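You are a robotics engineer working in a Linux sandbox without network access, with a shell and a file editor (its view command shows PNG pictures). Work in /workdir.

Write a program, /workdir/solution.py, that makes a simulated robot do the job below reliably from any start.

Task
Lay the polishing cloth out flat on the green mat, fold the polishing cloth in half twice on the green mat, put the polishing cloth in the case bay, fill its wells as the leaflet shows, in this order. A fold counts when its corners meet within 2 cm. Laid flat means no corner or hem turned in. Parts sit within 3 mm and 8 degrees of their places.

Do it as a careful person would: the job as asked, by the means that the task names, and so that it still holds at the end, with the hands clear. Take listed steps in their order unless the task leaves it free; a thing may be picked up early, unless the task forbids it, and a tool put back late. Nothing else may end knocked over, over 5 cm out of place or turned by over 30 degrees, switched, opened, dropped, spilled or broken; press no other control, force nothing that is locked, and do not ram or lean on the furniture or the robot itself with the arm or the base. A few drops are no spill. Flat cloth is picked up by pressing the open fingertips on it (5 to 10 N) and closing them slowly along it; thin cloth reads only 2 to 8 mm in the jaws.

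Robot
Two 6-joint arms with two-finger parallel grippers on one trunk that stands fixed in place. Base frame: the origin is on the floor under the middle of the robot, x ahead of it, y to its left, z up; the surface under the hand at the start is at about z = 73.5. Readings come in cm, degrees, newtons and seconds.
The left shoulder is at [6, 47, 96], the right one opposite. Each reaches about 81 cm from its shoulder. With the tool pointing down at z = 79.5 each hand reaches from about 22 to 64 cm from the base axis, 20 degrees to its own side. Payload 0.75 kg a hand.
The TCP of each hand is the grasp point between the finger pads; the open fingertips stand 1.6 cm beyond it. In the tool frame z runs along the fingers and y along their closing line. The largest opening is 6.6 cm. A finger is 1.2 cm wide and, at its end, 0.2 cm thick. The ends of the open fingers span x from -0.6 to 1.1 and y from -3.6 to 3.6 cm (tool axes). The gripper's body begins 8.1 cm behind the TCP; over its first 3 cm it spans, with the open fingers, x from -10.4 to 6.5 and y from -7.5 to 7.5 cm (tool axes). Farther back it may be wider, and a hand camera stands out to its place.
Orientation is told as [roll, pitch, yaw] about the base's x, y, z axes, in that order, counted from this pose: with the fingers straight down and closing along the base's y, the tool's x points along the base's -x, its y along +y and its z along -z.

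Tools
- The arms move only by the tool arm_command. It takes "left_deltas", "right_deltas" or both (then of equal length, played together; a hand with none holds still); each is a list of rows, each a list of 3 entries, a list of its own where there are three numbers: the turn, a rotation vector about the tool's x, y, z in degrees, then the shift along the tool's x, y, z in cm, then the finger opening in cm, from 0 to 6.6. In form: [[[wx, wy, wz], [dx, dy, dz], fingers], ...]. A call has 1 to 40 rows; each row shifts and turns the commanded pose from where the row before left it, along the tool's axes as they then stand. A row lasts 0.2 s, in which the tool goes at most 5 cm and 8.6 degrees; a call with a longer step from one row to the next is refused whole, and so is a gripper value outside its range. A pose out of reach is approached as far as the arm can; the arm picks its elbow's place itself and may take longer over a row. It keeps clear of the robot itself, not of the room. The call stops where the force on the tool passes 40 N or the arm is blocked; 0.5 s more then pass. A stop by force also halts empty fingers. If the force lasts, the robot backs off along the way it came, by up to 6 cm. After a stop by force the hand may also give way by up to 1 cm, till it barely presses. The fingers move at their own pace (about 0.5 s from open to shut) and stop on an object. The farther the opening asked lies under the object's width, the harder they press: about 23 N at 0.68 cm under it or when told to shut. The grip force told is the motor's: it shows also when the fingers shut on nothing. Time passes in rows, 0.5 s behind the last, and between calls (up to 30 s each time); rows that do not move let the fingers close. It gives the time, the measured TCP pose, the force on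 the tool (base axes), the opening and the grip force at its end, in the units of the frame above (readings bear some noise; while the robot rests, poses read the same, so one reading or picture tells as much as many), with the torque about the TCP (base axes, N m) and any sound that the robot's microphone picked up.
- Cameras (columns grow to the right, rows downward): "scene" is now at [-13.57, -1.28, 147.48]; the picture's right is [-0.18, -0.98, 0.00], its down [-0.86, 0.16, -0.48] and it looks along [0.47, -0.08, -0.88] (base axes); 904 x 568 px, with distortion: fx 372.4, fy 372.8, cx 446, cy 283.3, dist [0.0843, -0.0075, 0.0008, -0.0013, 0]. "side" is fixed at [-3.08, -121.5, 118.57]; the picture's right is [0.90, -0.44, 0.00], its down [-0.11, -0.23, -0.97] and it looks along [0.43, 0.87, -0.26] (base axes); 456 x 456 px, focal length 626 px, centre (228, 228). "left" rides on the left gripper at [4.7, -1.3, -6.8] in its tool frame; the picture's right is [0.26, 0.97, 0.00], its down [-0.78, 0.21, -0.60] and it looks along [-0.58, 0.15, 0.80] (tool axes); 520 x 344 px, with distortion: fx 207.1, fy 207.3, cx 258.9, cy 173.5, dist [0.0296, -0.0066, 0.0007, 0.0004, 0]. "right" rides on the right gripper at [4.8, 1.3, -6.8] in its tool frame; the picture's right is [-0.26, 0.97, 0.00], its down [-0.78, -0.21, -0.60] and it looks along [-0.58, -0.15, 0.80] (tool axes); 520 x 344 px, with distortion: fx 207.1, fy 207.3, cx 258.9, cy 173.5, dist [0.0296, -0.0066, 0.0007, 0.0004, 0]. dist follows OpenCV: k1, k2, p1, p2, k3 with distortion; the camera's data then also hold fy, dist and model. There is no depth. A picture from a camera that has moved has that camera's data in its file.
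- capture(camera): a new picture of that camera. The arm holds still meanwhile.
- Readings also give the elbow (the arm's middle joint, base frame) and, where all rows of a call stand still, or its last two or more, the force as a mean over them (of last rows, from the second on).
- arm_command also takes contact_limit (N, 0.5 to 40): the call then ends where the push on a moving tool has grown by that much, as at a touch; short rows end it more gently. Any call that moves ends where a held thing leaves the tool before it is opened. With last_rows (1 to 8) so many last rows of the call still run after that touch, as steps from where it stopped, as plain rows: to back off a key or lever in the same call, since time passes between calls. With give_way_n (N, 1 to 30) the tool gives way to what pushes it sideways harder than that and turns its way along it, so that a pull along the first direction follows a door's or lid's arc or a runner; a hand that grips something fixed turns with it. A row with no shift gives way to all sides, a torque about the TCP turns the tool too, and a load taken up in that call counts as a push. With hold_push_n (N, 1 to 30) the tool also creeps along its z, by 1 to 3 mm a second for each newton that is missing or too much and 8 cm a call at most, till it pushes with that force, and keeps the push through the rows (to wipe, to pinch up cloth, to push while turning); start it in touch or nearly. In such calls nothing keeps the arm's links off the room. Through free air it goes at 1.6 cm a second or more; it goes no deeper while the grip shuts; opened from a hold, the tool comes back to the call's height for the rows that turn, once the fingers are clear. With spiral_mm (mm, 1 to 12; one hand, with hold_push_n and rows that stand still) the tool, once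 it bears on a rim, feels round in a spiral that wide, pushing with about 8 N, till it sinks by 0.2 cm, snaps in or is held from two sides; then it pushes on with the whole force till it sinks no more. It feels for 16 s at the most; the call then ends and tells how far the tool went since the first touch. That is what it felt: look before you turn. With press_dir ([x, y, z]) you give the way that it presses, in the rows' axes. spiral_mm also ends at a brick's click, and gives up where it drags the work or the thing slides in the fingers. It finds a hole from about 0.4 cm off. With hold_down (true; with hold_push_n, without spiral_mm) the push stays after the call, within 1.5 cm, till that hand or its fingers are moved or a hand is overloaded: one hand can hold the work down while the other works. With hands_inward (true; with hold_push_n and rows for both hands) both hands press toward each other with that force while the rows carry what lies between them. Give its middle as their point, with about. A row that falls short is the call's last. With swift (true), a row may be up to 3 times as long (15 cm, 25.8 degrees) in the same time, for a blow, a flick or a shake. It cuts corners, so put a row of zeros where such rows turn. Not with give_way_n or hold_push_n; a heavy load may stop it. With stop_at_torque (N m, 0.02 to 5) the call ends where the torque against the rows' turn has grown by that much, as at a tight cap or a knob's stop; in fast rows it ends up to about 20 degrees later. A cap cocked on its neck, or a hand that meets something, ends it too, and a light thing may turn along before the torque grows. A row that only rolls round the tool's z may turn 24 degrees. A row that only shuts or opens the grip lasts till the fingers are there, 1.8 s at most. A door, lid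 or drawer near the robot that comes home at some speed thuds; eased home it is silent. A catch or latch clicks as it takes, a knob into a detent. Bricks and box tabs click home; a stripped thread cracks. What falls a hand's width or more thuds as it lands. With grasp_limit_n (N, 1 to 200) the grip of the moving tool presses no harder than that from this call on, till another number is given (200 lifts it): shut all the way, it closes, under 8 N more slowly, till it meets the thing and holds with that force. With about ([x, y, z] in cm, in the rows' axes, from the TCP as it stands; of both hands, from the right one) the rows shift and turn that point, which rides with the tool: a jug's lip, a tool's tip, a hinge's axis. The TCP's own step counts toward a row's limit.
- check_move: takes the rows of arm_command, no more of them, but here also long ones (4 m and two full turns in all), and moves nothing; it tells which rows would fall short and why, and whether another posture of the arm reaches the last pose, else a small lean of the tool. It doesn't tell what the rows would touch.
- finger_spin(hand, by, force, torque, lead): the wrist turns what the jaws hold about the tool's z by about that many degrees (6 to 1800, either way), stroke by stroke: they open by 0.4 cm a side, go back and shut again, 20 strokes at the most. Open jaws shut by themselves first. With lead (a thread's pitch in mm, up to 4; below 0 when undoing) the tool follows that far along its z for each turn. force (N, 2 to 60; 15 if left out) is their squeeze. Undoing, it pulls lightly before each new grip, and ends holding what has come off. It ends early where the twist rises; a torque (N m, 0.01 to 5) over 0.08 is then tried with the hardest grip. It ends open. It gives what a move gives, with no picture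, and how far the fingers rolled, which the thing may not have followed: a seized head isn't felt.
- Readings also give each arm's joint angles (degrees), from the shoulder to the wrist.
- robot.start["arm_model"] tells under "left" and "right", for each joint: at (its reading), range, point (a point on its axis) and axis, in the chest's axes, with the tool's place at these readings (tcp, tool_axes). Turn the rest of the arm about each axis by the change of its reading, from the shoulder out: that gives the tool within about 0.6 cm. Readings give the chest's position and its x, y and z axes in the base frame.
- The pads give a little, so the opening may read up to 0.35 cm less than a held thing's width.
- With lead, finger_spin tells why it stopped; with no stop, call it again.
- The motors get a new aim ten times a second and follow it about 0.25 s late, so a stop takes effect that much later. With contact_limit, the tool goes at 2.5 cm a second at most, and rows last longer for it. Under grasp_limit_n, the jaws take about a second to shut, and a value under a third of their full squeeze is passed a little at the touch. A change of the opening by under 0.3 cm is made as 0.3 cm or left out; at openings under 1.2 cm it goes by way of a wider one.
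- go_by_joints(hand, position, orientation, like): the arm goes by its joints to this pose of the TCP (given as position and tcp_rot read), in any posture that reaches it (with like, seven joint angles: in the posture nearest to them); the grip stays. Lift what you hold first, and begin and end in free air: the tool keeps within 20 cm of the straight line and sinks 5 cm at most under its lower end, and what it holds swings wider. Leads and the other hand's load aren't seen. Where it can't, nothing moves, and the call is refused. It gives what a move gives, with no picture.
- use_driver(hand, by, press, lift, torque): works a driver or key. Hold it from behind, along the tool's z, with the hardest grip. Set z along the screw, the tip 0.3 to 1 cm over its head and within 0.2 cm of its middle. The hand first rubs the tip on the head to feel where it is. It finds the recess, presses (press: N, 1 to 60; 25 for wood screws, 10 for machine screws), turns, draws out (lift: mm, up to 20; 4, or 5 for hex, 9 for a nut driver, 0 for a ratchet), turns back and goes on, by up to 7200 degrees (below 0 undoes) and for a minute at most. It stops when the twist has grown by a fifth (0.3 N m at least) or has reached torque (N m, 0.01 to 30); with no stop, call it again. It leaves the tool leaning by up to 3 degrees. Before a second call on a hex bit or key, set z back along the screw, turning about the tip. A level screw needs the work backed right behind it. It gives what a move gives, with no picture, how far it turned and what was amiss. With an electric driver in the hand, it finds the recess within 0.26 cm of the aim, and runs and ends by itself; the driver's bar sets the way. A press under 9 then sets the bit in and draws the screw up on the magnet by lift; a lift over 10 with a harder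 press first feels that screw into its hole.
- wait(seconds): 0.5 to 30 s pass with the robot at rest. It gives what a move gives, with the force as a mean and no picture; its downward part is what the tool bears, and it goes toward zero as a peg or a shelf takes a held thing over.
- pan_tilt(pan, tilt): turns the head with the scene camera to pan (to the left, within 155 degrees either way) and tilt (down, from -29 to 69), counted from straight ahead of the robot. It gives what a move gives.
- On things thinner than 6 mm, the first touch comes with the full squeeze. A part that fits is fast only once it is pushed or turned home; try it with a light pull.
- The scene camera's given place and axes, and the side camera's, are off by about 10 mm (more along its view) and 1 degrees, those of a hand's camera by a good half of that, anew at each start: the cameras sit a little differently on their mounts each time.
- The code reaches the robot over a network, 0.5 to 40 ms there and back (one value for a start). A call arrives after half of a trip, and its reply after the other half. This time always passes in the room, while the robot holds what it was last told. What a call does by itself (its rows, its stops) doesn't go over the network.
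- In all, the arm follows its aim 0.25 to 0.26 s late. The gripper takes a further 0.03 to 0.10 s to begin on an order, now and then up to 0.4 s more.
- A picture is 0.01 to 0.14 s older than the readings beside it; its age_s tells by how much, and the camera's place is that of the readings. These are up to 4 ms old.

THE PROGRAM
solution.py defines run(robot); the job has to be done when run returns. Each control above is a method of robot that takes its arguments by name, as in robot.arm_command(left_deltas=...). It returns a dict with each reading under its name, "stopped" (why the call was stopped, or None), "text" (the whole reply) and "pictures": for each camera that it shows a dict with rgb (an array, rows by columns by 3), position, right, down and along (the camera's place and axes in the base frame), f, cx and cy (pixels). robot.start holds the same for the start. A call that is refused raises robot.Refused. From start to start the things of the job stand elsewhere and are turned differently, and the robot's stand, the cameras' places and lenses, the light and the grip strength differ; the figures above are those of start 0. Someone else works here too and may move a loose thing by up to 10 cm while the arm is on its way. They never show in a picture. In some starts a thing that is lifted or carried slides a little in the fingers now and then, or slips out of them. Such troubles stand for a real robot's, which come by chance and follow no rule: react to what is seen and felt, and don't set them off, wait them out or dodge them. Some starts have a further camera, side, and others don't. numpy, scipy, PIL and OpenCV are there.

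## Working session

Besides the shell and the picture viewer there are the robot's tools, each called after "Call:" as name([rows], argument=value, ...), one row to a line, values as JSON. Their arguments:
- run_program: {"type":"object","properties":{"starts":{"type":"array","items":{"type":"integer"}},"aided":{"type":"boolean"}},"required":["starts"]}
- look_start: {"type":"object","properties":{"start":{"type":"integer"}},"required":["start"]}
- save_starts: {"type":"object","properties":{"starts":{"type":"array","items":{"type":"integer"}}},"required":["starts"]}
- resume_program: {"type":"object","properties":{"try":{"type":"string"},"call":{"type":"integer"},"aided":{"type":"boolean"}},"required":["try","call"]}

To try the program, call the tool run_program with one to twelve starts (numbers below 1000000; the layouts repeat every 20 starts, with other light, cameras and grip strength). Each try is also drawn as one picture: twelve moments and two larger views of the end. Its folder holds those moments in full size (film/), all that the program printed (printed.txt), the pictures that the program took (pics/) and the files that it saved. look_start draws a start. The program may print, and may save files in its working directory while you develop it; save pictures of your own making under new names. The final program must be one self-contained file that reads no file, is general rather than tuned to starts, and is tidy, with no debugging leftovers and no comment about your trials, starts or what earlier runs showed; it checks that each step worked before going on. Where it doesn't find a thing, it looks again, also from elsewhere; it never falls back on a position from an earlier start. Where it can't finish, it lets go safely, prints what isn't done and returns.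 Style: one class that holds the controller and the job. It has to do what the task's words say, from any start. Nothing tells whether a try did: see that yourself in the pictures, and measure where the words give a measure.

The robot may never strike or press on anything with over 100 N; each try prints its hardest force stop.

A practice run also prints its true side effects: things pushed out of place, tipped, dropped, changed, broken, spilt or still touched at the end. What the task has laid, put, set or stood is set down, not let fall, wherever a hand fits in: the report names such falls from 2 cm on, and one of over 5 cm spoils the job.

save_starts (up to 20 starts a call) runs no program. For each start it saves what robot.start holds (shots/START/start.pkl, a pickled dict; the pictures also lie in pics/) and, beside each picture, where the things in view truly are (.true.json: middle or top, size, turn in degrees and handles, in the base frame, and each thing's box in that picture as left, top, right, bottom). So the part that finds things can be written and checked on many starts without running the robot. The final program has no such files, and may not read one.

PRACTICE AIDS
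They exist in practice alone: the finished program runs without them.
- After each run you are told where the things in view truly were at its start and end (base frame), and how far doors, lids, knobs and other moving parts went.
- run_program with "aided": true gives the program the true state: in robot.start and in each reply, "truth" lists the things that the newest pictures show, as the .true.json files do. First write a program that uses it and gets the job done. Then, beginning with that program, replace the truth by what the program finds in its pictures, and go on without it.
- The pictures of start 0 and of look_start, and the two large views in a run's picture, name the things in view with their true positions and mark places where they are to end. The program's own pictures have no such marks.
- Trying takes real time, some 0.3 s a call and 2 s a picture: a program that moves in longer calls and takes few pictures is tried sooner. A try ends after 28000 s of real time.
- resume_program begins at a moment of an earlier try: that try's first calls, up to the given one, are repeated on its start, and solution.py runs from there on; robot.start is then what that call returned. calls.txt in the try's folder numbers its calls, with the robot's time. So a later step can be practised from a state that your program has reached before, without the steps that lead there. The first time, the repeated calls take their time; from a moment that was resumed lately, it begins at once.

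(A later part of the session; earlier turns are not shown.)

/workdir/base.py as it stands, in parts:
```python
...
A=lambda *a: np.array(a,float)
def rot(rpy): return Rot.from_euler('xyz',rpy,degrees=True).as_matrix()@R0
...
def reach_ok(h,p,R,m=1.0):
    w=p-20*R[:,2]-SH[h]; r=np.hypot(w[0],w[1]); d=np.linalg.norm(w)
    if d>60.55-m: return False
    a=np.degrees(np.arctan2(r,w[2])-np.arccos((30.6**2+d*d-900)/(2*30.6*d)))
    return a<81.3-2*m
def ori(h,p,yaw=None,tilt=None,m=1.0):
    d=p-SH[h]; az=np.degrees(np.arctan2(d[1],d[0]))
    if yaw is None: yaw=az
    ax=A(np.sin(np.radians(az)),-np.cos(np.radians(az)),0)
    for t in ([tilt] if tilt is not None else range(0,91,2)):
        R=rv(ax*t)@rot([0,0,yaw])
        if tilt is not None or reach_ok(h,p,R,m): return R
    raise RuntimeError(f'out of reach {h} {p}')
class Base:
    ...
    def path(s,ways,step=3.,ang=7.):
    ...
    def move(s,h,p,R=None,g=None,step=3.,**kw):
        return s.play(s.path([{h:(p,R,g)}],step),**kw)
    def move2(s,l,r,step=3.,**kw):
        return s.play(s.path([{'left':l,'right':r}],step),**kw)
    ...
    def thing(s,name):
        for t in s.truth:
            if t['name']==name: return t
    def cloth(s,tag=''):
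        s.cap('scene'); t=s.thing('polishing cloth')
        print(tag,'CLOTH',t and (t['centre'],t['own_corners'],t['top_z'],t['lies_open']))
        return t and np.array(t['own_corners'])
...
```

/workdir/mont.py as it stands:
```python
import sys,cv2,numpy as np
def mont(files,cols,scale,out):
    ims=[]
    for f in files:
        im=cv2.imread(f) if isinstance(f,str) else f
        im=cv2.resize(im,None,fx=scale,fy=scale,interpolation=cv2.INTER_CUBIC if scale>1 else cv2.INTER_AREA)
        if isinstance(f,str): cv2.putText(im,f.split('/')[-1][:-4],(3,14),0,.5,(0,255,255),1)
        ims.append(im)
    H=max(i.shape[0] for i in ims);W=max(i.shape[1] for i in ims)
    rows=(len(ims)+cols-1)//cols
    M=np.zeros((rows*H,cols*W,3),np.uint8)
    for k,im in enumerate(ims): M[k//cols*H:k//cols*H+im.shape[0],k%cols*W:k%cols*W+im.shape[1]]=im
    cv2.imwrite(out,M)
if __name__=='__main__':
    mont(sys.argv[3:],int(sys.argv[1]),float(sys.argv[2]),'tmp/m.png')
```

View /workdir/tmp/m.png

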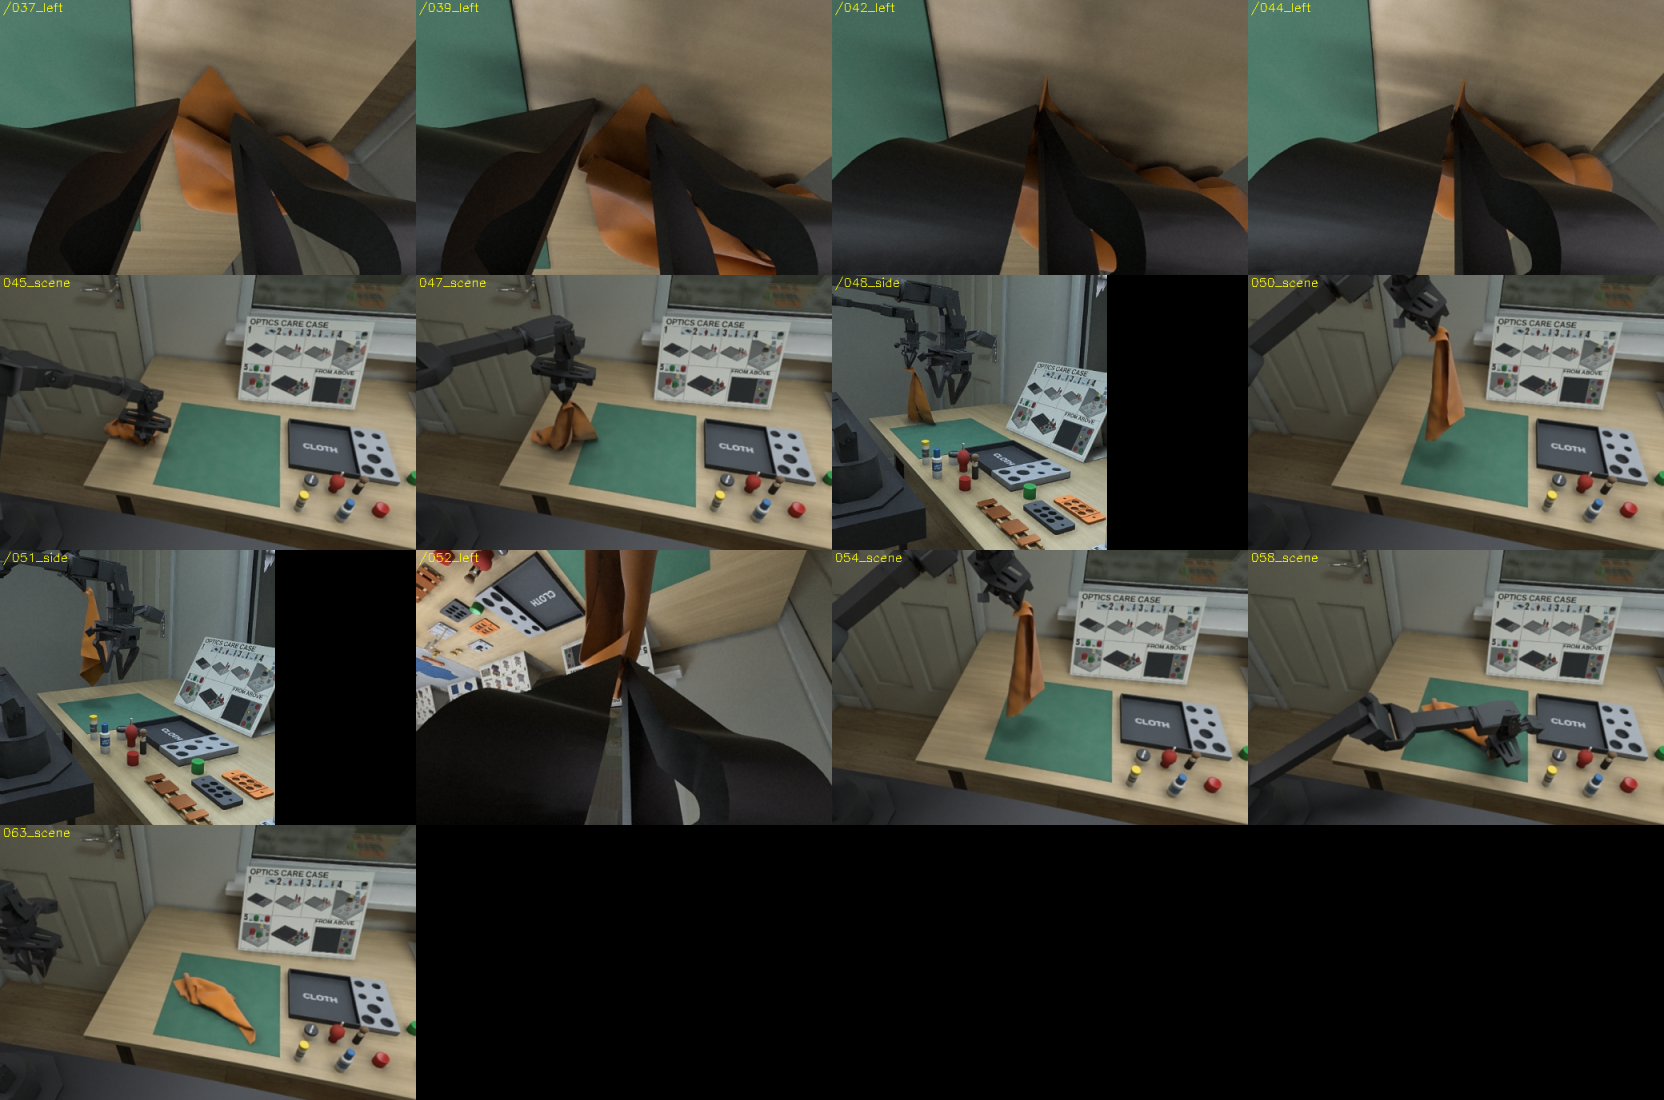

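```bash
cd /workdir; cat > solution.py <<'EOF'
import sys; sys.path.insert(0,'/workdir')
from base import *
def run(robot):
    b=Base(robot); data=[]
    mat=np.array([t for t in b.truth if t['name']=='green mat'][0]['top'])
    def cap(c,tag):
        p=b.cap(c); data.append((tag,c,p,{k:v for k,v in b.r.items() if k not in('text','truth','pictures')},b.truth))
    b.move2((A(22,47,106),rot([0,0,0])),(A(22,-47,106),rot([0,0,0])),4.5)
    b.r=robot.pan_tilt(pan=0,tilt=48); cap('scene','scene')
    cen=np.array(b.thing('polishing cloth')['centre'])
    def go(h,p,pitch,yaw,tag,g=6.6):
        R=rot([0,pitch,yaw])
        if not reach_ok(h,p,R): R=ori(h,p,yaw)
        b.move(h,p,R,g,4.5); cap(h,tag)
    go('left',A(cen[0]-3,cen[1],97),15,0,'cloth')
    go('left',A(cen[0]-5,cen[1]-6,87),10,0,'cloth')
    go('left',A(mat[0]-12,mat[1]+10,108),10,-20,'mat')
    go('left',A(mat[0]-15,mat[1]+12,90),0,0,'mat')
    go('left',A(mat[0]-15,mat[1]+12,90),0,0,'fingers',3.0)
    b.move('left',A(22,47,106),rot([0,0,0]),6.6,4.5)
    go('right',A(mat[0]-14,mat[1]-18,108),10,20,'mat')
    go('right',A(mat[0]-14,mat[1]-32,100),20,0,'parts')
    go('right',A(mat[0]-8,mat[1]-42,97),20,0,'parts')
    go('right',A(mat[0]+5,mat[1]-45,92),15,0,'case')
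    go('right',A(mat[0]+12,mat[1]-46,86),0,0,'case')
    go('right',A(mat[0]+12,mat[1]-46,86),0,0,'fingers',3.0)
    pickle.dump((mat,data),open('data.pkl','wb'))
EOF
```

```text
(no output)
```

Call:
run_program(starts=[1,2,5,7,19,16], aided=true)

```text
start 1: the program ran to its end; ended at 22 s after 26 calls; force stops 0; side effects: none; picture: runs/005_start1/film.png
truly, at the start (base frame, cm): polishing cloth middle [57.3, 41.9, 75.0], its own corners [[62.3, 47.9, 74.1], [54.1, 44.9, 73.6], [45.7, 33.3, 74.2], [68.7, 41.2, 73.6]], 32% lying open; green mat top [51.0, 16.0, 73.7], turned -90.0 degrees; case bay top [56.5, -15.0, 73.9], turned -90.0 degrees; lens spray middle [42.1, -30.5, 77.9], turned -99.0 degrees; dust blower middle [40.8, -15.4, 77.9], turned -153.0 degrees; swab tube middle [33.8, -9.8, 77.3], turned 54.0 degrees; dusting brush middle [32.0, -18.3, 77.1], turned -76.0 degrees; grease pot middle [38.0, -21.5, 75.3], turned -94.0 degrees; colour filter middle [40.7, -8.1, 75.1], turned 174.0 degrees; colour filter middle [35.4, -27.6, 75.1], turned -119.0 degrees; narrow copper plate middle [37.0, -39.5, 74.9], turned -90.0 degrees; optics care case middle [56.5, -20.0, 74.7], turned -90.0 degrees; wide copper plate middle [37.0, -44.5, 74.9], turned -90.0 degrees; plate rest middle [37.0, -48.5, 74.1], turned 0.0 degrees
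truly, at the end (base frame, cm): polishing cloth middle [57.3, 41.9, 75.0], its own corners [[62.3, 47.9, 74.1], [54.1, 44.9, 73.6], [45.7, 33.3, 74.2], [68.7, 41.2, 73.6]], 32% lying open; green mat top [51.0, 16.0, 73.7], turned -90.0 degrees; case bay top [56.5, -15.0, 73.9], turned -90.0 degrees; lens spray middle [42.1, -30.5, 77.9], turned -99.0 degrees; dust blower middle [40.8, -15.4, 77.9], turned -153.0 degrees; swab tube middle [33.8, -9.8, 77.3], turned 54.0 degrees; dusting brush middle [32.0, -18.3, 77.1], turned -76.0 degrees; grease pot middle [38.0, -21.5, 75.3], turned -94.0 degrees; colour filter middle [40.7, -8.1, 75.1], turned 174.0 degrees; colour filter middle [35.4, -27.6, 75.1], turned -119.0 degrees; optics care case middle [56.5, -20.0, 74.7], turned -90.0 degrees; upper cell frame middle [56.0, -50.0, 74.0], turned -90.0 degrees; lower cell frame middle [47.0, -50.0, 74.1], turned -90.0 degrees; narrow copper plate middle [37.0, -39.5, 74.9], turned -90.0 degrees; leaflet middle [81.5, -5.6, 86.8], turned -90.0 degrees; wide copper plate middle [37.0, -44.5, 74.9], turned -90.0 degrees

start 2: the program ran to its end; ended at 21 s after 26 calls; force stops 0; side effects: none; picture: runs/005_start2/film.png
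truly, at the start (base frame, cm): polishing cloth middle [46.0, 44.3, 74.4], its own corners [[39.5, 51.6, 64.7], [42.0, 45.5, 73.6], [42.3, 31.7, 73.6], [52.9, 46.0, 73.8]], 24% lying open; green mat top [46.0, 11.0, 73.7], turned -90.0 degrees; case bay top [51.5, -20.0, 73.9], turned -90.0 degrees; lens spray middle [27.3, -31.8, 77.9], turned 96.0 degrees; dust blower middle [34.7, -25.2, 77.9], turned -6.0 degrees; swab tube middle [39.6, -44.9, 77.3], turned 174.0 degrees; dusting brush middle [33.4, -31.0, 77.1], turned 93.0 degrees; grease pot middle [27.3, -12.3, 75.3], turned -8.0 degrees; colour filter middle [34.8, -18.8, 75.1], turned -117.0 degrees; colour filter middle [34.9, -37.1, 75.1], turned 33.0 degrees; optics care case middle [51.5, -25.0, 74.7], turned -90.0 degrees; narrow copper plate middle [32.0, -44.5, 74.9], turned -90.0 degrees; wide copper plate middle [32.0, -49.5, 74.9], turned -90.0 degrees; leaflet middle [77.0, -18.2, 86.8], turned -90.0 degrees; plate rest middle [32.0, -53.5, 74.1], turned 0.0 degrees
truly, at the end (base frame, cm): polishing cloth middle [46.0, 44.3, 74.4], its own corners [[39.5, 51.6, 64.7], [42.0, 45.5, 73.6], [42.3, 31.7, 73.6], [52.9, 46.0, 73.8]], 24% lying open; green mat top [46.0, 11.0, 73.7], turned -90.0 degrees; case bay top [51.5, -20.0, 73.9], turned -90.0 degrees; lens spray middle [27.3, -31.8, 77.9], turned 96.0 degrees; dust blower middle [34.7, -25.2, 77.9], turned -6.0 degrees; swab tube middle [39.6, -44.9, 77.3], turned 174.0 degrees; dusting brush middle [33.4, -31.0, 77.1], turned 93.0 degrees; grease pot middle [27.3, -12.3, 75.3], turned -8.0 degrees; colour filter middle [34.8, -18.8, 75.1], turned -117.0 degrees; colour filter middle [34.9, -37.1, 75.1], turned 33.0 degrees; optics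 care case middle [51.5, -25.0, 74.7], turned -90.0 degrees; upper cell frame middle [51.0, -55.0, 74.0], turned -90.0 degrees; leaflet middle [77.0, -18.2, 86.8], turned -90.0 degrees; lower cell frame middle [42.0, -55.0, 74.1], turned -90.0 degrees; narrow copper plate middle [32.0, -44.5, 74.9], turned -90.0 degrees; wide copper plate middle [32.0, -49.5, 74.9], turned -90.0 degrees

start 5: the program ran to its end; ended at 22 s after 26 calls; force stops 0; side effects: none; picture: runs/005_start5/film.png
truly, at the start (base frame, cm): polishing cloth middle [56.5, 47.8, 74.9], its own corners [[56.3, 56.7, 71.7], [51.7, 49.4, 73.6], [50.8, 36.8, 73.6], [62.8, 47.9, 73.6]], 28% lying open; green mat top [56.0, 16.0, 73.7], turned -90.0 degrees; case bay top [61.5, -15.0, 73.9], turned -90.0 degrees; lens spray middle [44.5, -11.1, 77.9], turned 142.0 degrees; dust blower middle [38.8, -13.1, 77.9], turned -10.0 degrees; swab tube middle [43.3, -22.1, 77.3], turned 38.0 degrees; dusting brush middle [48.4, -39.2, 77.1], turned 141.0 degrees; grease pot middle [37.8, -19.6, 75.3], turned -93.0 degrees; colour filter middle [46.4, -27.6, 75.1], turned 33.0 degrees; colour filter middle [37.2, -29.1, 75.1], turned -14.0 degrees
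truly, at the end (base frame, cm): polishing cloth middle [56.5, 47.8, 74.9], its own corners [[56.3, 56.7, 71.7], [51.7, 49.4, 73.6], [50.8, 36.8, 73.6], [62.8, 47.9, 73.6]], 28% lying open; green mat top [56.0, 16.0, 73.7], turned -90.0 degrees; case bay top [61.5, -15.0, 73.9], turned -90.0 degrees; lens spray middle [44.5, -11.1, 77.9], turned 142.0 degrees; dust blower middle [38.8, -13.1, 77.9], turned -10.0 degrees; swab tube middle [43.3, -22.1, 77.3], turned 38.0 degrees; dusting brush middle [48.4, -39.2, 77.1], turned 141.0 degrees; grease pot middle [37.8, -19.6, 75.3], turned -93.0 degrees; colour filter middle [46.4, -27.6, 75.1], turned 33.0 degrees; colour filter middle [37.2, -29.1, 75.1], turned -14.0 degrees; optics care case middle [61.5, -20.0, 74.7], turned -90.0 degrees; upper cell frame middle [61.0, -50.0, 74.0], turned -90.0 degrees; lower cell frame middle [52.0, -50.0, 74.1], turned -90.0 degrees; narrow copper plate middle [42.0, -39.5, 74.9], turned -90.0 degrees; wide copper plate middle [42.0, -44.5, 74.9], turned -90.0 degrees; leaflet middle [90.0, -5.2, 86.8], turned -91.0 degrees

start 7: the program ran to its end; ended at 22 s after 26 calls; force stops 0; side effects: none; picture: runs/005_start7/film.png
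truly, at the start (base frame, cm): polishing cloth middle [44.8, 22.6, 75.2], its own corners [[48.9, 28.4, 74.7], [41.8, 24.7, 73.6], [36.3, 14.6, 73.8], [55.6, 21.6, 73.6]], 25% lying open; green mat top [51.0, -4.0, 73.7], turned -90.0 degrees; case bay top [56.5, -35.0, 73.9], turned -90.0 degrees; lens spray middle [33.5, -46.0, 77.9], turned -143.0 degrees; dust blower middle [41.6, -35.1, 77.9], turned -109.0 degrees; swab tube middle [30.6, -26.1, 77.3], turned -20.0 degrees; dusting brush middle [32.9, -50.8, 77.1], turned 14.0 degrees; grease pot middle [36.7, -27.6, 75.3], turned 53.0 degrees; colour filter middle [40.0, -41.1, 75.1], turned -78.0 degrees; colour filter middle [34.5, -39.5, 75.1], turned -114.0 degrees; optics care case middle [56.5, -40.0, 74.7], turned -90.0 degrees; narrow copper plate middle [37.0, -59.5, 74.9], turned -90.0 degrees; wide copper plate middle [37.0, -64.5, 74.9], turned -90.0 degrees; plate rest middle [37.0, -68.5, 74.1], turned 0.0 degrees
truly, at the end (base frame, cm): polishing cloth middle [44.8, 22.6, 75.2], its own corners [[48.9, 28.4, 74.7], [41.8, 24.7, 73.6], [36.3, 14.6, 73.8], [55.6, 21.6, 73.6]], 25% lying open; green mat top [51.0, -4.0, 73.7], turned -90.0 degrees; case bay top [56.5, -35.0, 73.9], turned -90.0 degrees; lens spray middle [33.5, -46.0, 77.9], turned -143.0 degrees; dust blower middle [41.6, -35.1, 77.9], turned -109.0 degrees; swab tube middle [30.6, -26.1, 77.3], turned -20.0 degrees; dusting brush middle [32.9, -50.8, 77.1], turned 14.0 degrees; grease pot middle [36.7, -27.6, 75.3], turned 53.0 degrees; colour filter middle [40.0, -41.1, 75.1], turned -78.0 degrees; colour filter middle [34.5, -39.5, 75.1], turned -114.0 degrees; optics care case middle [56.5, -40.0, 74.7], turned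 -90.0 degrees; upper cell frame middle [56.0, -70.0, 74.0], turned -90.0 degrees; leaflet middle [81.0, -27.8, 86.8], turned -91.0 degrees; lower cell frame middle [47.0, -70.0, 74.1], turned -90.0 degrees; narrow copper plate middle [37.0, -59.5, 74.9], turned -90.0 degrees; wide copper plate middle [37.0, -64.5, 74.9], turned -90.0 degrees

start 19: the program ran to its end; ended at 22 s after 26 calls; force stops 0; side effects: none; picture: runs/005_start19/film.png
truly, at the start (base frame, cm): polishing cloth middle [54.1, 36.4, 74.0], its own corners [[49.9, 42.3, 64.3], [50.6, 35.6, 73.6], [52.3, 21.6, 73.6], [65.8, 40.3, 70.2]], 29% lying open; green mat top [51.0, 1.0, 73.7], turned -90.0 degrees; case bay top [56.5, -30.0, 73.9], turned -90.0 degrees; lens spray middle [33.3, -28.9, 77.9], turned -7.0 degrees; dust blower middle [39.3, -36.7, 77.9], turned -105.0 degrees; swab tube middle [30.3, -50.6, 77.3], turned -45.0 degrees; dusting brush middle [41.6, -29.7, 77.1], turned -76.0 degrees; grease pot middle [38.9, -44.9, 75.3], turned -172.0 degrees; colour filter middle [31.4, -34.9, 75.1], turned -80.0 degrees; colour filter middle [37.0, -22.0, 75.1], turned 81.0 degrees; optics care case middle [56.5, -35.0, 74.7], turned -90.0 degrees; narrow copper plate middle [37.0, -54.5, 74.9], turned -90.0 degrees; wide copper plate middle [37.0, -59.5, 74.9], turned -90.0 degrees
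truly, at the end (base frame, cm): polishing cloth middle [54.1, 36.4, 74.0], its own corners [[49.9, 42.3, 64.3], [50.6, 35.6, 73.6], [52.3, 21.6, 73.6], [65.8, 40.3, 70.2]], 29% lying open; green mat top [51.0, 1.0, 73.7], turned -90.0 degrees; case bay top [56.5, -30.0, 73.9], turned -90.0 degrees; lens spray middle [33.3, -28.9, 77.9], turned -7.0 degrees; dust blower middle [39.3, -36.7, 77.9], turned -105.0 degrees; swab tube middle [30.3, -50.6, 77.3], turned -45.0 degrees; dusting brush middle [41.6, -29.7, 77.1], turned -76.0 degrees; grease pot middle [38.9, -44.9, 75.3], turned -172.0 degrees; colour filter middle [31.4, -34.9, 75.1], turned -80.0 degrees; colour filter middle [37.0, -22.0, 75.1], turned 81.0 degrees; optics care case middle [56.5, -35.0, 74.7], turned -90.0 degrees; leaflet middle [81.5, -28.0, 86.8], turned -97.0 degrees; upper cell frame middle [56.0, -65.0, 74.0], turned -90.0 degrees; lower cell frame middle [47.0, -65.0, 74.1], turned -90.0 degrees; narrow copper plate middle [37.0, -54.5, 74.9], turned -90.0 degrees; wide copper plate middle [37.0, -59.5, 74.9], turned -90.0 degrees

start 16: the program ran to its end; ended at 21 s after 26 calls; force stops 0; side effects: none; picture: runs/005_start16/film.png
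truly, at the start (base frame, cm): polishing cloth middle [53.9, 31.5, 75.1], its own corners [[58.1, 37.3, 74.4], [50.8, 34.1, 73.6], [44.6, 22.0, 73.8], [65.3, 31.5, 73.6]], 29% lying open; green mat top [51.0, 6.0, 73.7], turned -90.0 degrees; case bay top [56.5, -25.0, 73.9], turned -90.0 degrees; lens spray middle [40.6, -23.8, 77.9], turned 167.0 degrees; dust blower middle [41.1, -33.0, 77.9], turned -13.0 degrees; swab tube middle [41.8, -40.3, 77.3], turned -88.0 degrees; dusting brush middle [33.5, -27.0, 77.1], turned 90.0 degrees; grease pot middle [31.8, -33.6, 75.3], turned 25.0 degrees; colour filter middle [59.1, -48.8, 75.1], turned -75.0 degrees; colour filter middle [41.3, -15.7, 75.1], turned 53.0 degrees; optics care case middle [56.5, -30.0, 74.7], turned -90.0 degrees; narrow copper plate middle [37.0, -49.5, 74.9], turned -90.0 degrees; wide copper plate middle [37.0, -54.5, 74.9], turned -90.0 degrees; plate rest middle [37.0, -58.5, 74.1], turned 0.0 degrees; lower cell frame middle [47.0, -60.0, 74.1], turned -90.0 degrees; wide copper plate middle [37.0, -61.3, 74.9], turned -90.0 degrees
truly, at the end (base frame, cm): polishing cloth middle [53.9, 31.5, 75.1], its own corners [[58.1, 37.3, 74.4], [50.8, 34.1, 73.6], [44.6, 22.0, 73.8], [65.3, 31.5, 73.6]], 29% lying open; green mat top [51.0, 6.0, 73.7], turned -90.0 degrees; case bay top [56.5, -25.0, 73.9], turned -90.0 degrees; lens spray middle [40.6, -23.8, 77.9], turned 167.0 degrees; dust blower middle [41.1, -33.0, 77.9], turned -13.0 degrees; swab tube middle [41.8, -40.3, 77.3], turned -88.0 degrees; dusting brush middle [33.5, -27.0, 77.1], turned 90.0 degrees; grease pot middle [31.8, -33.6, 75.3], turned 25.0 degrees; colour filter middle [59.1, -48.8, 75.1], turned -75.0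 degrees; colour filter middle [41.3, -15.7, 75.1], turned 53.0 degrees; optics care case middle [56.5, -30.0, 74.7], turned -90.0 degrees; upper cell frame middle [56.0, -60.0, 74.0], turned -90.0 degrees; leaflet middle [84.7, -20.4, 86.8], turned -85.0 degrees; lower cell frame middle [47.0, -60.0, 74.1], turned -90.0 degrees; narrow copper plate middle [37.0, -49.5, 74.9], turned -90.0 degrees; wide copper plate middle [37.0, -54.5, 74.9], turned -90.0 degrees
```

```bash
ls /workdir/runs
```

```text
002_start0
003_start0
004_start0
005_start1
005_start16
005_start19
005_start2
005_start5
005_start7
```

```bash
cd /workdir; cat > vis.py <<'EOF'
import numpy as np, cv2, pickle, json
from base import *
def Kof(p): return np.array([[p['f'],0,p['cx']],[0,p.get('fy',p['f']),p['cy']],[0,0,1.]]),np.array(p.get('dist',np.zeros(5)),float)
def Rof(p):
    M=np.array([p['right'],p['down'],p['along']],float).T
    u,_,v=np.linalg.svd(M); return u@v
def proj(p,X):
    X=np.asarray(X,float); c=(X-p['position'])@Rof(p); K,d=Kof(p)
    z=np.maximum(c[...,2],1e-3); x=c[...,0]/z; y=c[...,1]/z; r=np.minimum(x*x+y*y,4); k=1+d[0]*r+d[1]*r*r
    return np.stack([K[0,0]*(x*k+2*d[2]*x*y+d[3]*(r+2*x*x))+K[0,2],K[1,1]*(y*k+d[2]*(r+2*y*y)+2*d[3]*x*y)+K[1,2]],-1)
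def rays(p,uv):
    K,d=Kof(p); n=cv2.undistortPoints(np.array(uv,float).reshape(-1,1,2),K,d)[:,0]
    return np.c_[n,np.ones(len(n))]@Rof(p).T
def back(p,uv,z):
    r=rays(p,uv); return p['position']+r*((z-p['position'][2])/r[:,2])[:,None]
def top(p,x0,x1,y0,y1,z,res=0.1):
    xs=np.arange(x1,x0,-res); ys=np.arange(y1,y0,-res)
    X=np.stack(list(np.meshgrid(xs,ys,indexing='ij'))+[np.full((len(xs),len(ys)),z)],-1)
    uv=proj(p,X).astype(np.float32)
    return cv2.remap(np.ascontiguousarray(p['rgb'][...,::-1]),uv[...,0],uv[...,1],cv2.INTER_CUBIC)
def loadpic(f):
    p=json.load(open(f[:-4]+'.json')); p['position']=np.array(p['position']); p['rgb']=cv2.imread(f)[...,::-1]; return p
EOF
python3 - <<'EOF'
from vis import *
from mont import mont
ims=[];im2=[]
for s in (1,2,5,7,19,16):
    mat,data=pickle.load(open(f'runs/005_start{s}/data.pkl','rb'))
    t=[t for t in data[0][4] if t['name']=='polishing cloth'][0]; c=t['centre']
    for k in (0,1,2):
        im=top(data[k][2],c[0]-17,c[0]+17,c[1]-18,c[1]+14,73.6,0.1)
        for i,q in enumerate(t['own_corners']):
            u=(int((c[1]+14-q[1])*10),int((c[0]+17-q[0])*10)); cv2.circle(im,u,3,(255,0,0),-1); cv2.putText(im,str(i),u,0,.5,(255,255,255))
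        ims.append(im)
mont(ims,6,0.85,'tmp/m.png')
mat,data=pickle.load(open(f'runs/005_start1/data.pkl','rb'))
mont([d[2]['rgb'][...,::-1].copy() for d in data[3:]],3,1,'tmp/m2.png')
EOF
```

```text
(no output)
```

View /workdir/tmp/m.png

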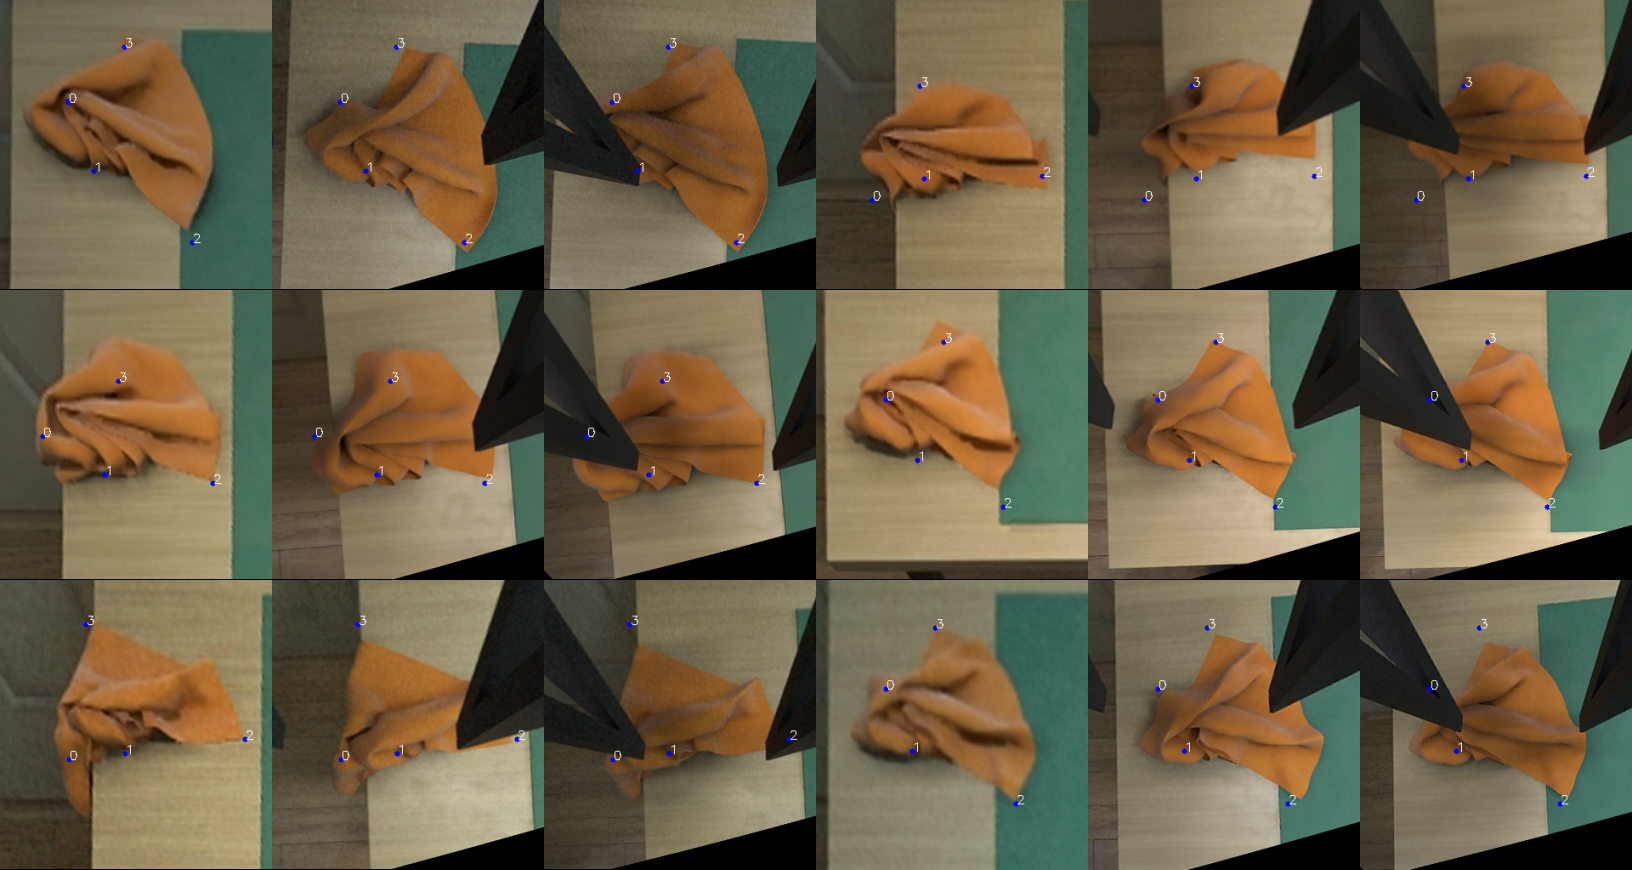

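View /workdir/tmp/m2.png

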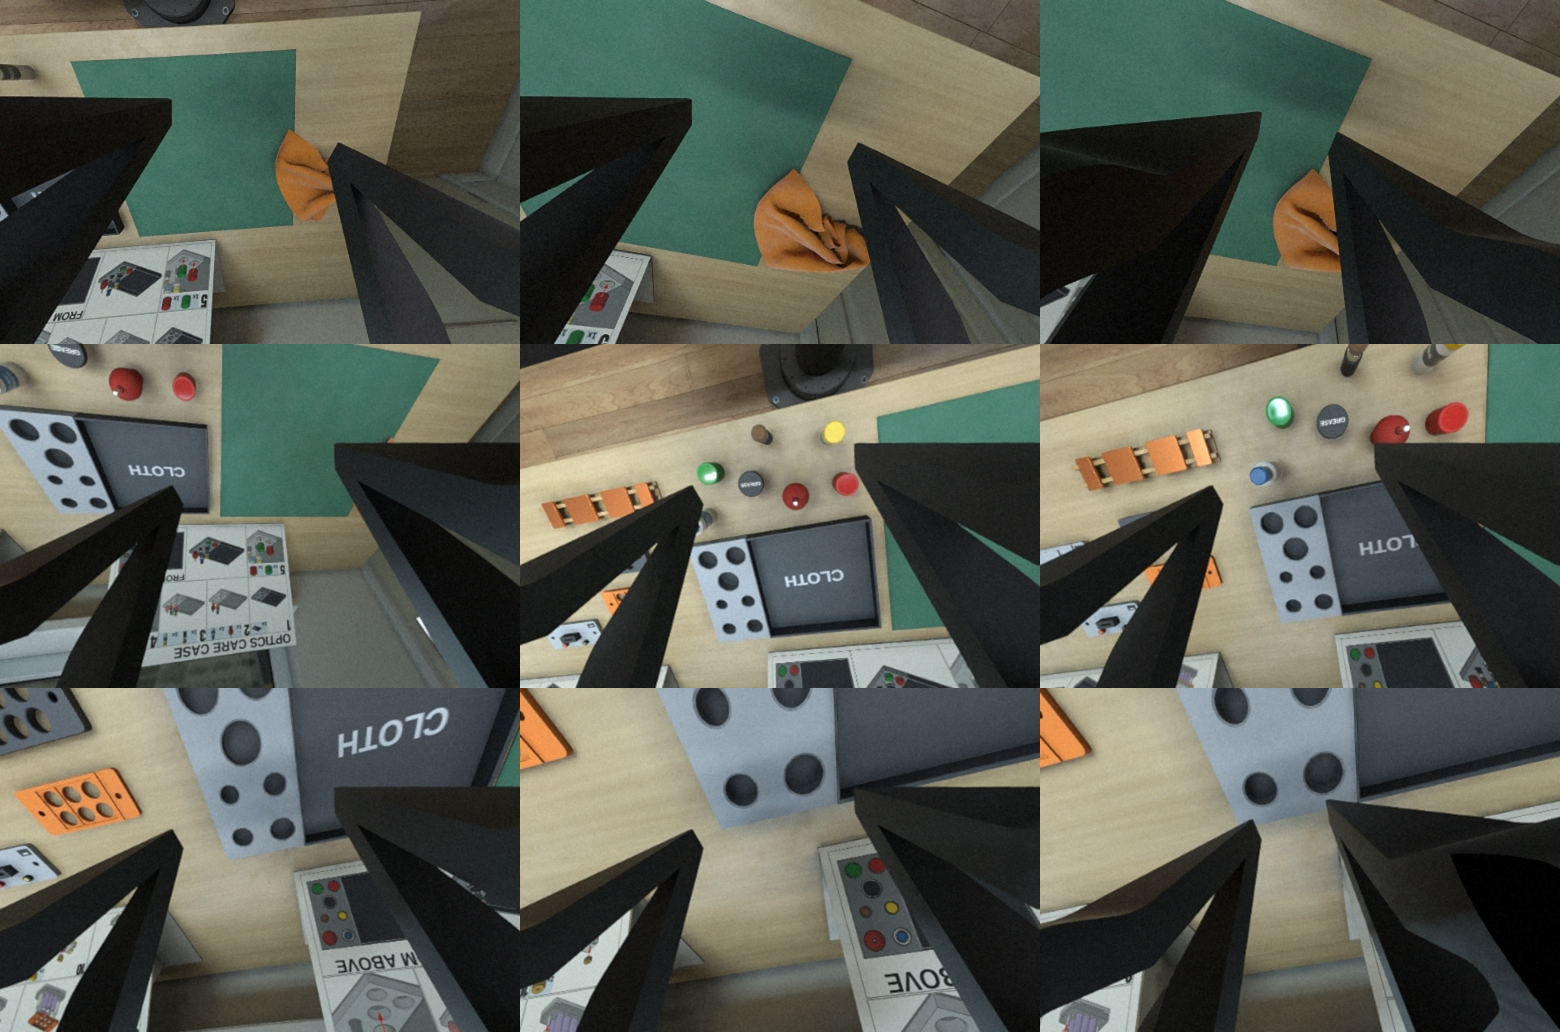

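```bash
cd /workdir; cat >> vis.py <<'EOF'
from scipy.optimize import least_squares
def moved(p,x):
    q=dict(p); R=rv(x[3:6])@Rof(p); q['position']=p['position']+x[:3]; q['right'],q['down'],q['along']=R.T; return q
def samp(img,uv):
    uv=uv.astype(np.float32); return cv2.remap(img,uv[...,0],uv[...,1],cv2.INTER_LINEAR,borderValue=0)
def square_pts(c,half,z,n=30):
    P=[];N=[]
    for d in ((1,0),(0,1),(-1,0),(0,-1)):
        d=np.array(d,float); t=np.array([-d[1],d[0]])
        for s in np.linspace(-half+1,half-1,n): P.append(np.r_[c[:2]+d*half+t*s,z]); N.append(np.r_[d,0])
    return np.array(P),np.array(N)
def fit_mat(p,c,ws=(3.,1.2,0.6)):
    img=cv2.GaussianBlur(p['rgb'].astype(np.float32),(0,0),0.7)
    P,N=square_pts(c,18.5,73.7); x=np.zeros(6)
    for w in ws:
        q=moved(p,x); s=np.linspace(-w-.8,w+.8,81)
        uv=proj(q,P[:,None]+N[:,None]*s[None,:,None]); c3=samp(img,uv)
        f=c3[...,0]; k=max(1,int(0.5/(s[1]-s[0])))
        g=np.gradient(f,axis=1); g[:,:k+1]=0; g[:,-k-1:]=0
        gr=(c3[...,1]-c3[...,0])/(c3.sum(-1)+30)
        ok=(np.roll(gr,k,1)>0.08)&(np.roll(gr,-k,1)<0.03)&(np.roll(gr,-k,1)>-0.1)&(np.roll(f,-k,1)>1.5*np.roll(f,k,1))
        g=g*ok; j=g.argmax(1); i=np.arange(len(P)); good=g[i,j]>0
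        U=uv[i,j][good]
        def res(x):
            X=back(moved(p,x),U,73.7); d=np.linalg.norm(X-p['position'],axis=1)
            return np.r_[((X-P[good])*N[good]).sum(1)*p['f']/d/0.7,x[:3]/1.5,x[3:]/4]
        r=least_squares(res,x,loss='soft_l1'); x=r.x
    return x,good.reshape(4,-1).sum(1),np.median(abs(r.fun[:-6]))*0.7
EOF
python3 - <<'EOF'
from vis import *
np.set_printoptions(precision=2,suppress=True,linewidth=150)
for s in (1,2,5,7,19,16):
    mat,data=pickle.load(open(f'runs/005_start{s}/data.pkl','rb'))
    for tag,c,p,r,_ in data:
        if tag in('scene','mat'):
            x,n,e=fit_mat(p,mat,(5,2,0.8,0.5))
            t=''
            if c!='scene':
                P=np.array(r[c+'_position']); t=x[:3]+rv(x[3:])@(P-p['position'])+p['position']-P
            print(s,c,x,n,round(e,2),'tcp err',t)
EOF
```

```text
1 scene [-0.27 -0.46  0.45 -0.13  0.37  0.42] [30 15 30 30] 0.24 tcp err 
1 left [ 0.81  0.21 -0.82 -0.35  0.38  2.27] [30 15 30 12] 0.17 tcp err [ 0.76  0.3  -0.84]Traceback (most recent call last):
  File "<stdin>", line 7, in <module>
  File "/workdir/vis.py", line 49, in fit_mat
    r=least_squares(res,x,loss='soft_l1'); x=r.x
    return func(*args, **kwargs)
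    vector_fun = VectorFunction(
        fun_wrapped,
    ...<6 lines>...
        workers=workers
    )
    self._update_fun()
    ~~~~~~~~~~~~~~~~^^
    self.f = self.fun_wrapped(xp_copy(self.x))
             ~~~~~~~~~~~~~~~~^^^^^^^^^^^^^^^^^
    return np.atleast_1d(self.fun(x))
                         ~~~~~~~~^^^
    return self.f(x, *self.args, **self.kwargs)
           ~~~~~~^^^^^^^^^^^^^^^^^^^^^^^^^^^^^^
  File "/workdir/vis.py", line 47, in res
    X=back(moved(p,x),U,73.7); d=np.linalg.norm(X-p['position'],axis=1)
  File "/workdir/vis.py", line 15, in back
    r=rays(p,uv); return p['position']+r*((z-p['position'][2])/r[:,2])[:,None]
  File "/workdir/vis.py", line 12, in rays
    K,d=Kof(p); n=cv2.undistortPoints(np.array(uv,float).reshape(-1,1,2),K,d)[:,0]
                  ~~~~~~~~~~~~~~~~~~~^^^^^^^^^^^^^^^^^^^^^^^^^^^^^^^^^^^^^^^^
cv2.error: OpenCV(4.12.0) /io/opencv/modules/calib3d/src/undistort.dispatch.cpp:347: error: (-215:Assertion failed) CV_IS_MAT(_src) && CV_IS_MAT(_dst) && (_src->rows == 1 || _src->cols == 1) && (_dst->rows == 1 || _dst->cols == 1) && _src->cols + _src->rows - 1 == _dst->rows + _dst->cols - 1 && (CV_MAT_TYPE(_src->type) == CV_32FC2 || CV_MAT_TYPE(_src->type) == CV_64FC2) && (CV_MAT_TYPE(_dst->type) == CV_32FC2 || CV_MAT_TYPE(_dst->type) == CV_64FC2) in function 'cvUndistortPointsInternal'
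```

```bash
cd /workdir; python3 - <<'EOF'
from vis import *
np.set_printoptions(precision=2,suppress=True,linewidth=170)
def col(p,X):
    uv=proj(p,X); h,w=p['rgb'].shape[:2]; ok=(uv[:,0]>2)&(uv[:,0]<w-2)&(uv[:,1]>2)&(uv[:,1]<h-2)
    c=p['rgb'][uv[ok,1].astype(int),uv[ok,0].astype(int)].astype(float); c=c[c.max(1)>55]
    return np.median(c,0) if len(c) else np.ones(3)
ch=lambda c: np.log(np.array([c[0]/c[1],c[2]/c[1]]))
for s in (1,2,5,7,19,16):
    mat,data=pickle.load(open(f'runs/005_start{s}/data.pkl','rb'))
    cl=[t for t in data[0][4] if t['name']=='polishing cloth'][0]['centre']
    for tag,c,p,r,_ in data:
        if tag in('scene','mat'):
            w=col(p,square_pts(mat,21,73.5)[0]); m=col(p,square_pts(mat,14,73.5)[0]); o=col(p,square_pts(np.array(cl),2.5,76)[0])
            print(s,c,'wood',w,ch(w),'mat',m,ch(m)-ch(w),'cloth',o,ch(o)-ch(w))
EOF
```

```text
1 scene wood [141. 125.  99.] [ 0.12 -0.23] mat [ 60. 103.  90.] [-0.66  0.1 ] cloth [128.5  81.   45. ] [ 0.34 -0.35]
1 left wood [149. 136. 111.] [ 0.09 -0.2 ] mat [ 63. 103.  89.] [-0.58  0.06] cloth [149.  99.  45.] [ 0.32 -0.59]
1 left wood [141.5 119.5  96.5] [ 0.17 -0.21] mat [ 62. 101.  87.] [-0.66  0.06] cloth [141.  86.  49.] [ 0.33 -0.35]
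1 right wood [140. 133. 107.] [ 0.05 -0.22] mat [ 67. 112.  98.] [-0.57  0.08] cloth [1. 1. 1.] [-0.05  0.22]
2 scene wood [161.  141.  105.5] [ 0.13 -0.29] mat [ 72.  110.5  89. ] [-0.56  0.07] cloth [141.5  90.   42.5] [ 0.32 -0.46]
2 left wood [125.  107.5  84. ] [ 0.15 -0.25] mat [ 65. 103.  83.] [-0.61  0.03] cloth [119.5  72.5  33. ] [ 0.35 -0.54]
2 left wood [130. 112.  82.] [ 0.15 -0.31] mat [62. 98. 79.] [-0.61  0.1 ] cloth [69. 44. 29.] [ 0.3  -0.11]
2 right wood [146. 133. 101.] [ 0.09 -0.28] mat [ 67. 108.  89.] [-0.57  0.08] cloth [106.  82.  62.] [ 0.16 -0.  ]
5 scene wood [173. 156. 117.] [ 0.1  -0.29] mat [ 75.5 122.  100. ] [-0.58  0.09] cloth [154.   99.5  56. ] [ 0.33 -0.29]
5 left wood [172. 156. 122.] [ 0.1  -0.25] mat [ 74. 115.  96.] [-0.54  0.07] cloth [156.   95.5  44. ] [ 0.39 -0.53]
5 left wood [151. 136. 102.] [ 0.1  -0.29] mat [ 71. 112.  91.] [-0.56  0.08] cloth [153.  92.  45.] [ 0.4  -0.43]
5 right wood [ 64.5 102.   91. ] [-0.46 -0.11] mat [ 66. 113.  97.] [-0.08 -0.04] cloth [143.  97.  51.] [ 0.85 -0.53]
7 scene wood [149.5 127.   99.5] [ 0.16 -0.24] mat [ 83.  130.5 107. ] [-0.62  0.05] cloth [170. 108.  52.] [ 0.29 -0.49]
7 left wood [194. 170. 135.] [ 0.13 -0.23] mat [ 93.  142.5 119. ] [-0.56  0.05] cloth [194. 119.  54.] [ 0.36 -0.56]
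7 left wood [190. 166. 127.] [ 0.14 -0.27] mat [ 88.  135.5 113. ] [-0.57  0.09] cloth [170.  96.  43.] [ 0.44 -0.54]
7 right wood [172. 159. 123.] [ 0.08 -0.26] mat [ 73. 115.  92.] [-0.53  0.03] cloth [1. 1. 1.] [-0.08  0.26]
19 scene wood [177. 161. 118.] [ 0.09 -0.31] mat [ 79.  125.5 102. ] [-0.56  0.1 ] cloth [164. 106.  51.] [ 0.34 -0.42]
19 left wood [157. 148. 113.] [ 0.06 -0.27] mat [ 72. 119.  99.] [-0.56  0.09] cloth [150.5  96.5  44. ] [ 0.39 -0.52]
19 left wood [160. 151. 112.] [ 0.06 -0.3 ] mat [ 74.5 123.  101.5] [-0.56  0.11] cloth [167. 117.  62.] [ 0.3  -0.34]
19 right wood [155. 144. 111.] [ 0.07 -0.26] mat [ 64. 105.  85.] [-0.57  0.05] cloth [1. 1. 1.] [-0.07  0.26]
16 scene wood [146. 144. 119.] [ 0.01 -0.19] mat [ 64. 113. 101.] [-0.58  0.08] cloth [119.  78.  42.] [ 0.41 -0.43]
16 left wood [153. 144. 121.] [ 0.06 -0.17] mat [ 69. 110.  96.] [-0.53  0.04] cloth [133.   99.   66.5] [ 0.23 -0.22]
16 left wood [142. 128. 100.] [ 0.1  -0.25] mat [ 66. 109.  96.] [-0.61  0.12] cloth [139. 113.  65.] [ 0.1  -0.31]
16 right wood [104.  93.  74.] [ 0.11 -0.23] mat [52.5 84.  71. ] [-0.58  0.06] cloth [125.  76.  35.] [ 0.39 -0.55]
```

```bash
cd /workdir; python3 - <<'EOF'
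s=open('vis.py').read()
a=s.index("        gr=(c3"); b=s.index("        g=g*ok")
s=s[:a]+"""        lr=np.log((c3[...,0]+3)/(c3[...,1]+3)); lb=np.log((c3[...,2]+3)/(c3[...,1]+3))
        ok=np.roll((lr<-0.25)&(f>25),k,1)&np.roll((lr>-0.12)&(lr<0.27)&(lb<-0.08),-k,1)&(np.roll(f,-k,1)>1.4*np.roll(f,k,1))
"""+s[b:]
s=s.replace("        U=uv[i,j][good]\n","        U=uv[i,j][good]\n        if len(U)<5: print('none',w,x); return x,0,0\n")
open('vis.py','w').write(s)
EOF
python3 - <<'EOF'
from vis import *
np.set_printoptions(precision=2,suppress=True,linewidth=150)
for s in (1,2,5,7,19,16):
    mat,data=pickle.load(open(f'runs/005_start{s}/data.pkl','rb'))
    for tag,c,p,r,_ in data:
        if tag in('scene','mat'):
            x,n,e=fit_mat(p,mat,(5,2,0.8,0.5))
            t=''
            if c!='scene':
                P=np.array(r[c+'_position']); t=x[:3]+rv(x[3:])@(P-p['position'])+p['position']-P
            print(s,c,x,n,round(e,2),'tcp err',t)
EOF
```

```text
1 scene [-0.31 -0.48  0.32 -0.14  0.29  0.46] [30 15 30 30] 0.26 tcp err 
1 left [ 0.81  0.21 -0.82 -0.35  0.38  2.27] [30 15 30 12] 0.17 tcp err [ 0.76  0.3  -0.84]
1 left [ 0.78  0.42 -0.9  -0.63  0.22  2.84] [20 15 11  2] 0.24 tcp err [ 0.69  0.57 -0.93]
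1 right [ 0.94 -0.2  -0.47  0.09 -0.11  2.5 ] [30 15 12 28] 0.18 tcp err [ 0.88  0.06 -0.45]
2 scene [ 1.74  0.53  0.22 -0.04  0.18 -0.06] [30 30 30 30] 0.25 tcp err 
2 left [-0.22  1.01  0.81  1.6   1.88 -1.46] [30 30 30 12] 0.21 tcp err [-0.47  1.13  0.69]
2 left [-0.48  0.86  0.38  1.87  1.63 -1.78] [19 30 15  0] 0.18 tcp err [-0.63  0.94  0.28]
2 right [-1.23 -0.07  1.6   2.19  0.08  0.42] [26 13 30 30] 0.18 tcp err [-1.25  0.22  1.62]
5 scene [ 0.79 -0.09 -0.64  0.15  0.21  0.24] [30 30 30 30] 0.22 tcp err 
5 left [ 0.43  0.05 -0.86  0.42 -0.7  -4.34] [30 30 30 14] 0.14 tcp err [ 0.51 -0.18 -0.82]
5 left [ 0.3   0.31 -0.76  0.87 -1.38 -5.9 ] [23 30 13  1] 0.17 tcp err [ 0.56 -0.09 -0.63]
5 right [ 0.08 -1.09  1.22 -2.02  2.78 -1.46] [27 20  0 27] 0.37 tcp err [-0.14 -1.44  0.87]
7 scene [ 0.58 -0.42 -0.95  0.33  1.03 -0.17] [30 22 30 30] 0.31 tcp err 
7 left [ 0.34  1.78  0.67 -1.14  1.16 -2.84] [27 17 10 24] 0.31 tcp err [0.15 1.39 0.59]
7 left [-0.76  1.21  0.2  -1.42  0.3  -1.49] [21 20 15  1] 0.17 tcp err [-0.77  0.92  0.15]
7 right [-0.2   0.24  0.36 -0.13 -1.3   3.55] [27  4 30 30] 0.17 tcp err [-0.02  0.45  0.44]
19 scene [-1.01  0.27  0.63 -0.67 -0.31  0.19] [30 30 30 30] 0.3 tcp err 
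19 left [ 0.34 -0.14  0.83  0.19 -0.74 -2.18] [30 29 23 13] 0.2 tcp err [ 0.4  -0.31  0.9 ]
19 left [ 0.09  0.33  0.86 -0.18 -1.31 -2.91] [20 30 13  8] 0.19 tcp err [0.3  0.05 0.97]
19 right [-0.36 -0.24  0.45  2.37  0.46  0.26] [28  6 30 30] 0.17 tcp err [-0.42  0.09  0.42]
16 scene [-0.79 -0.44  1.53  0.05  0.25  0.03] [30 18 30 30] 0.18 tcp err 
16 left [-1.53 -0.31  0.91  2.4  -3.37 -0.65] [29 18 30 13] 0.14 tcp err [-1.11 -0.05  1.13]
16 left [-1.77 -0.29  0.76  2.33 -3.22 -3.35] [18 18 16  1] 0.16 tcp err [-1.35 -0.31  1.07]
16 right [-0.09  0.76 -0.68 -2.42 -3.41 -3.41] [25  5 30 30] 0.14 tcp err [ 0.33  0.22 -0.44]
```

```bash
cd /workdir; python3 - <<'EOF'
from vis import *
from mont import mont
ims=[];tips=[]
for s in (1,2,5,7,19,16):
    mat,data=pickle.load(open(f'runs/005_start{s}/data.pkl','rb'))
    x,_,_=fit_mat(data[6][2],mat,(5,2,0.8,0.5))
    if s in(1,19):
      for k in (8,9):
        im=top(moved(data[k][2],x),mat[0]-6.5,mat[0]+17.5,mat[1]-53,mat[1]-37,75.9,0.04); ims.append(im)
    for k in (4,5,10,11):
        tips.append(cv2.convertScaleAbs(data[k][2]['rgb'][70:190,130:370,::-1],alpha=1.8))
mont(ims,4,1,'tmp/m.png'); mont(tips[:12],4,1.7,'tmp/m2.png')
EOF
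```

```text
(no output)
```

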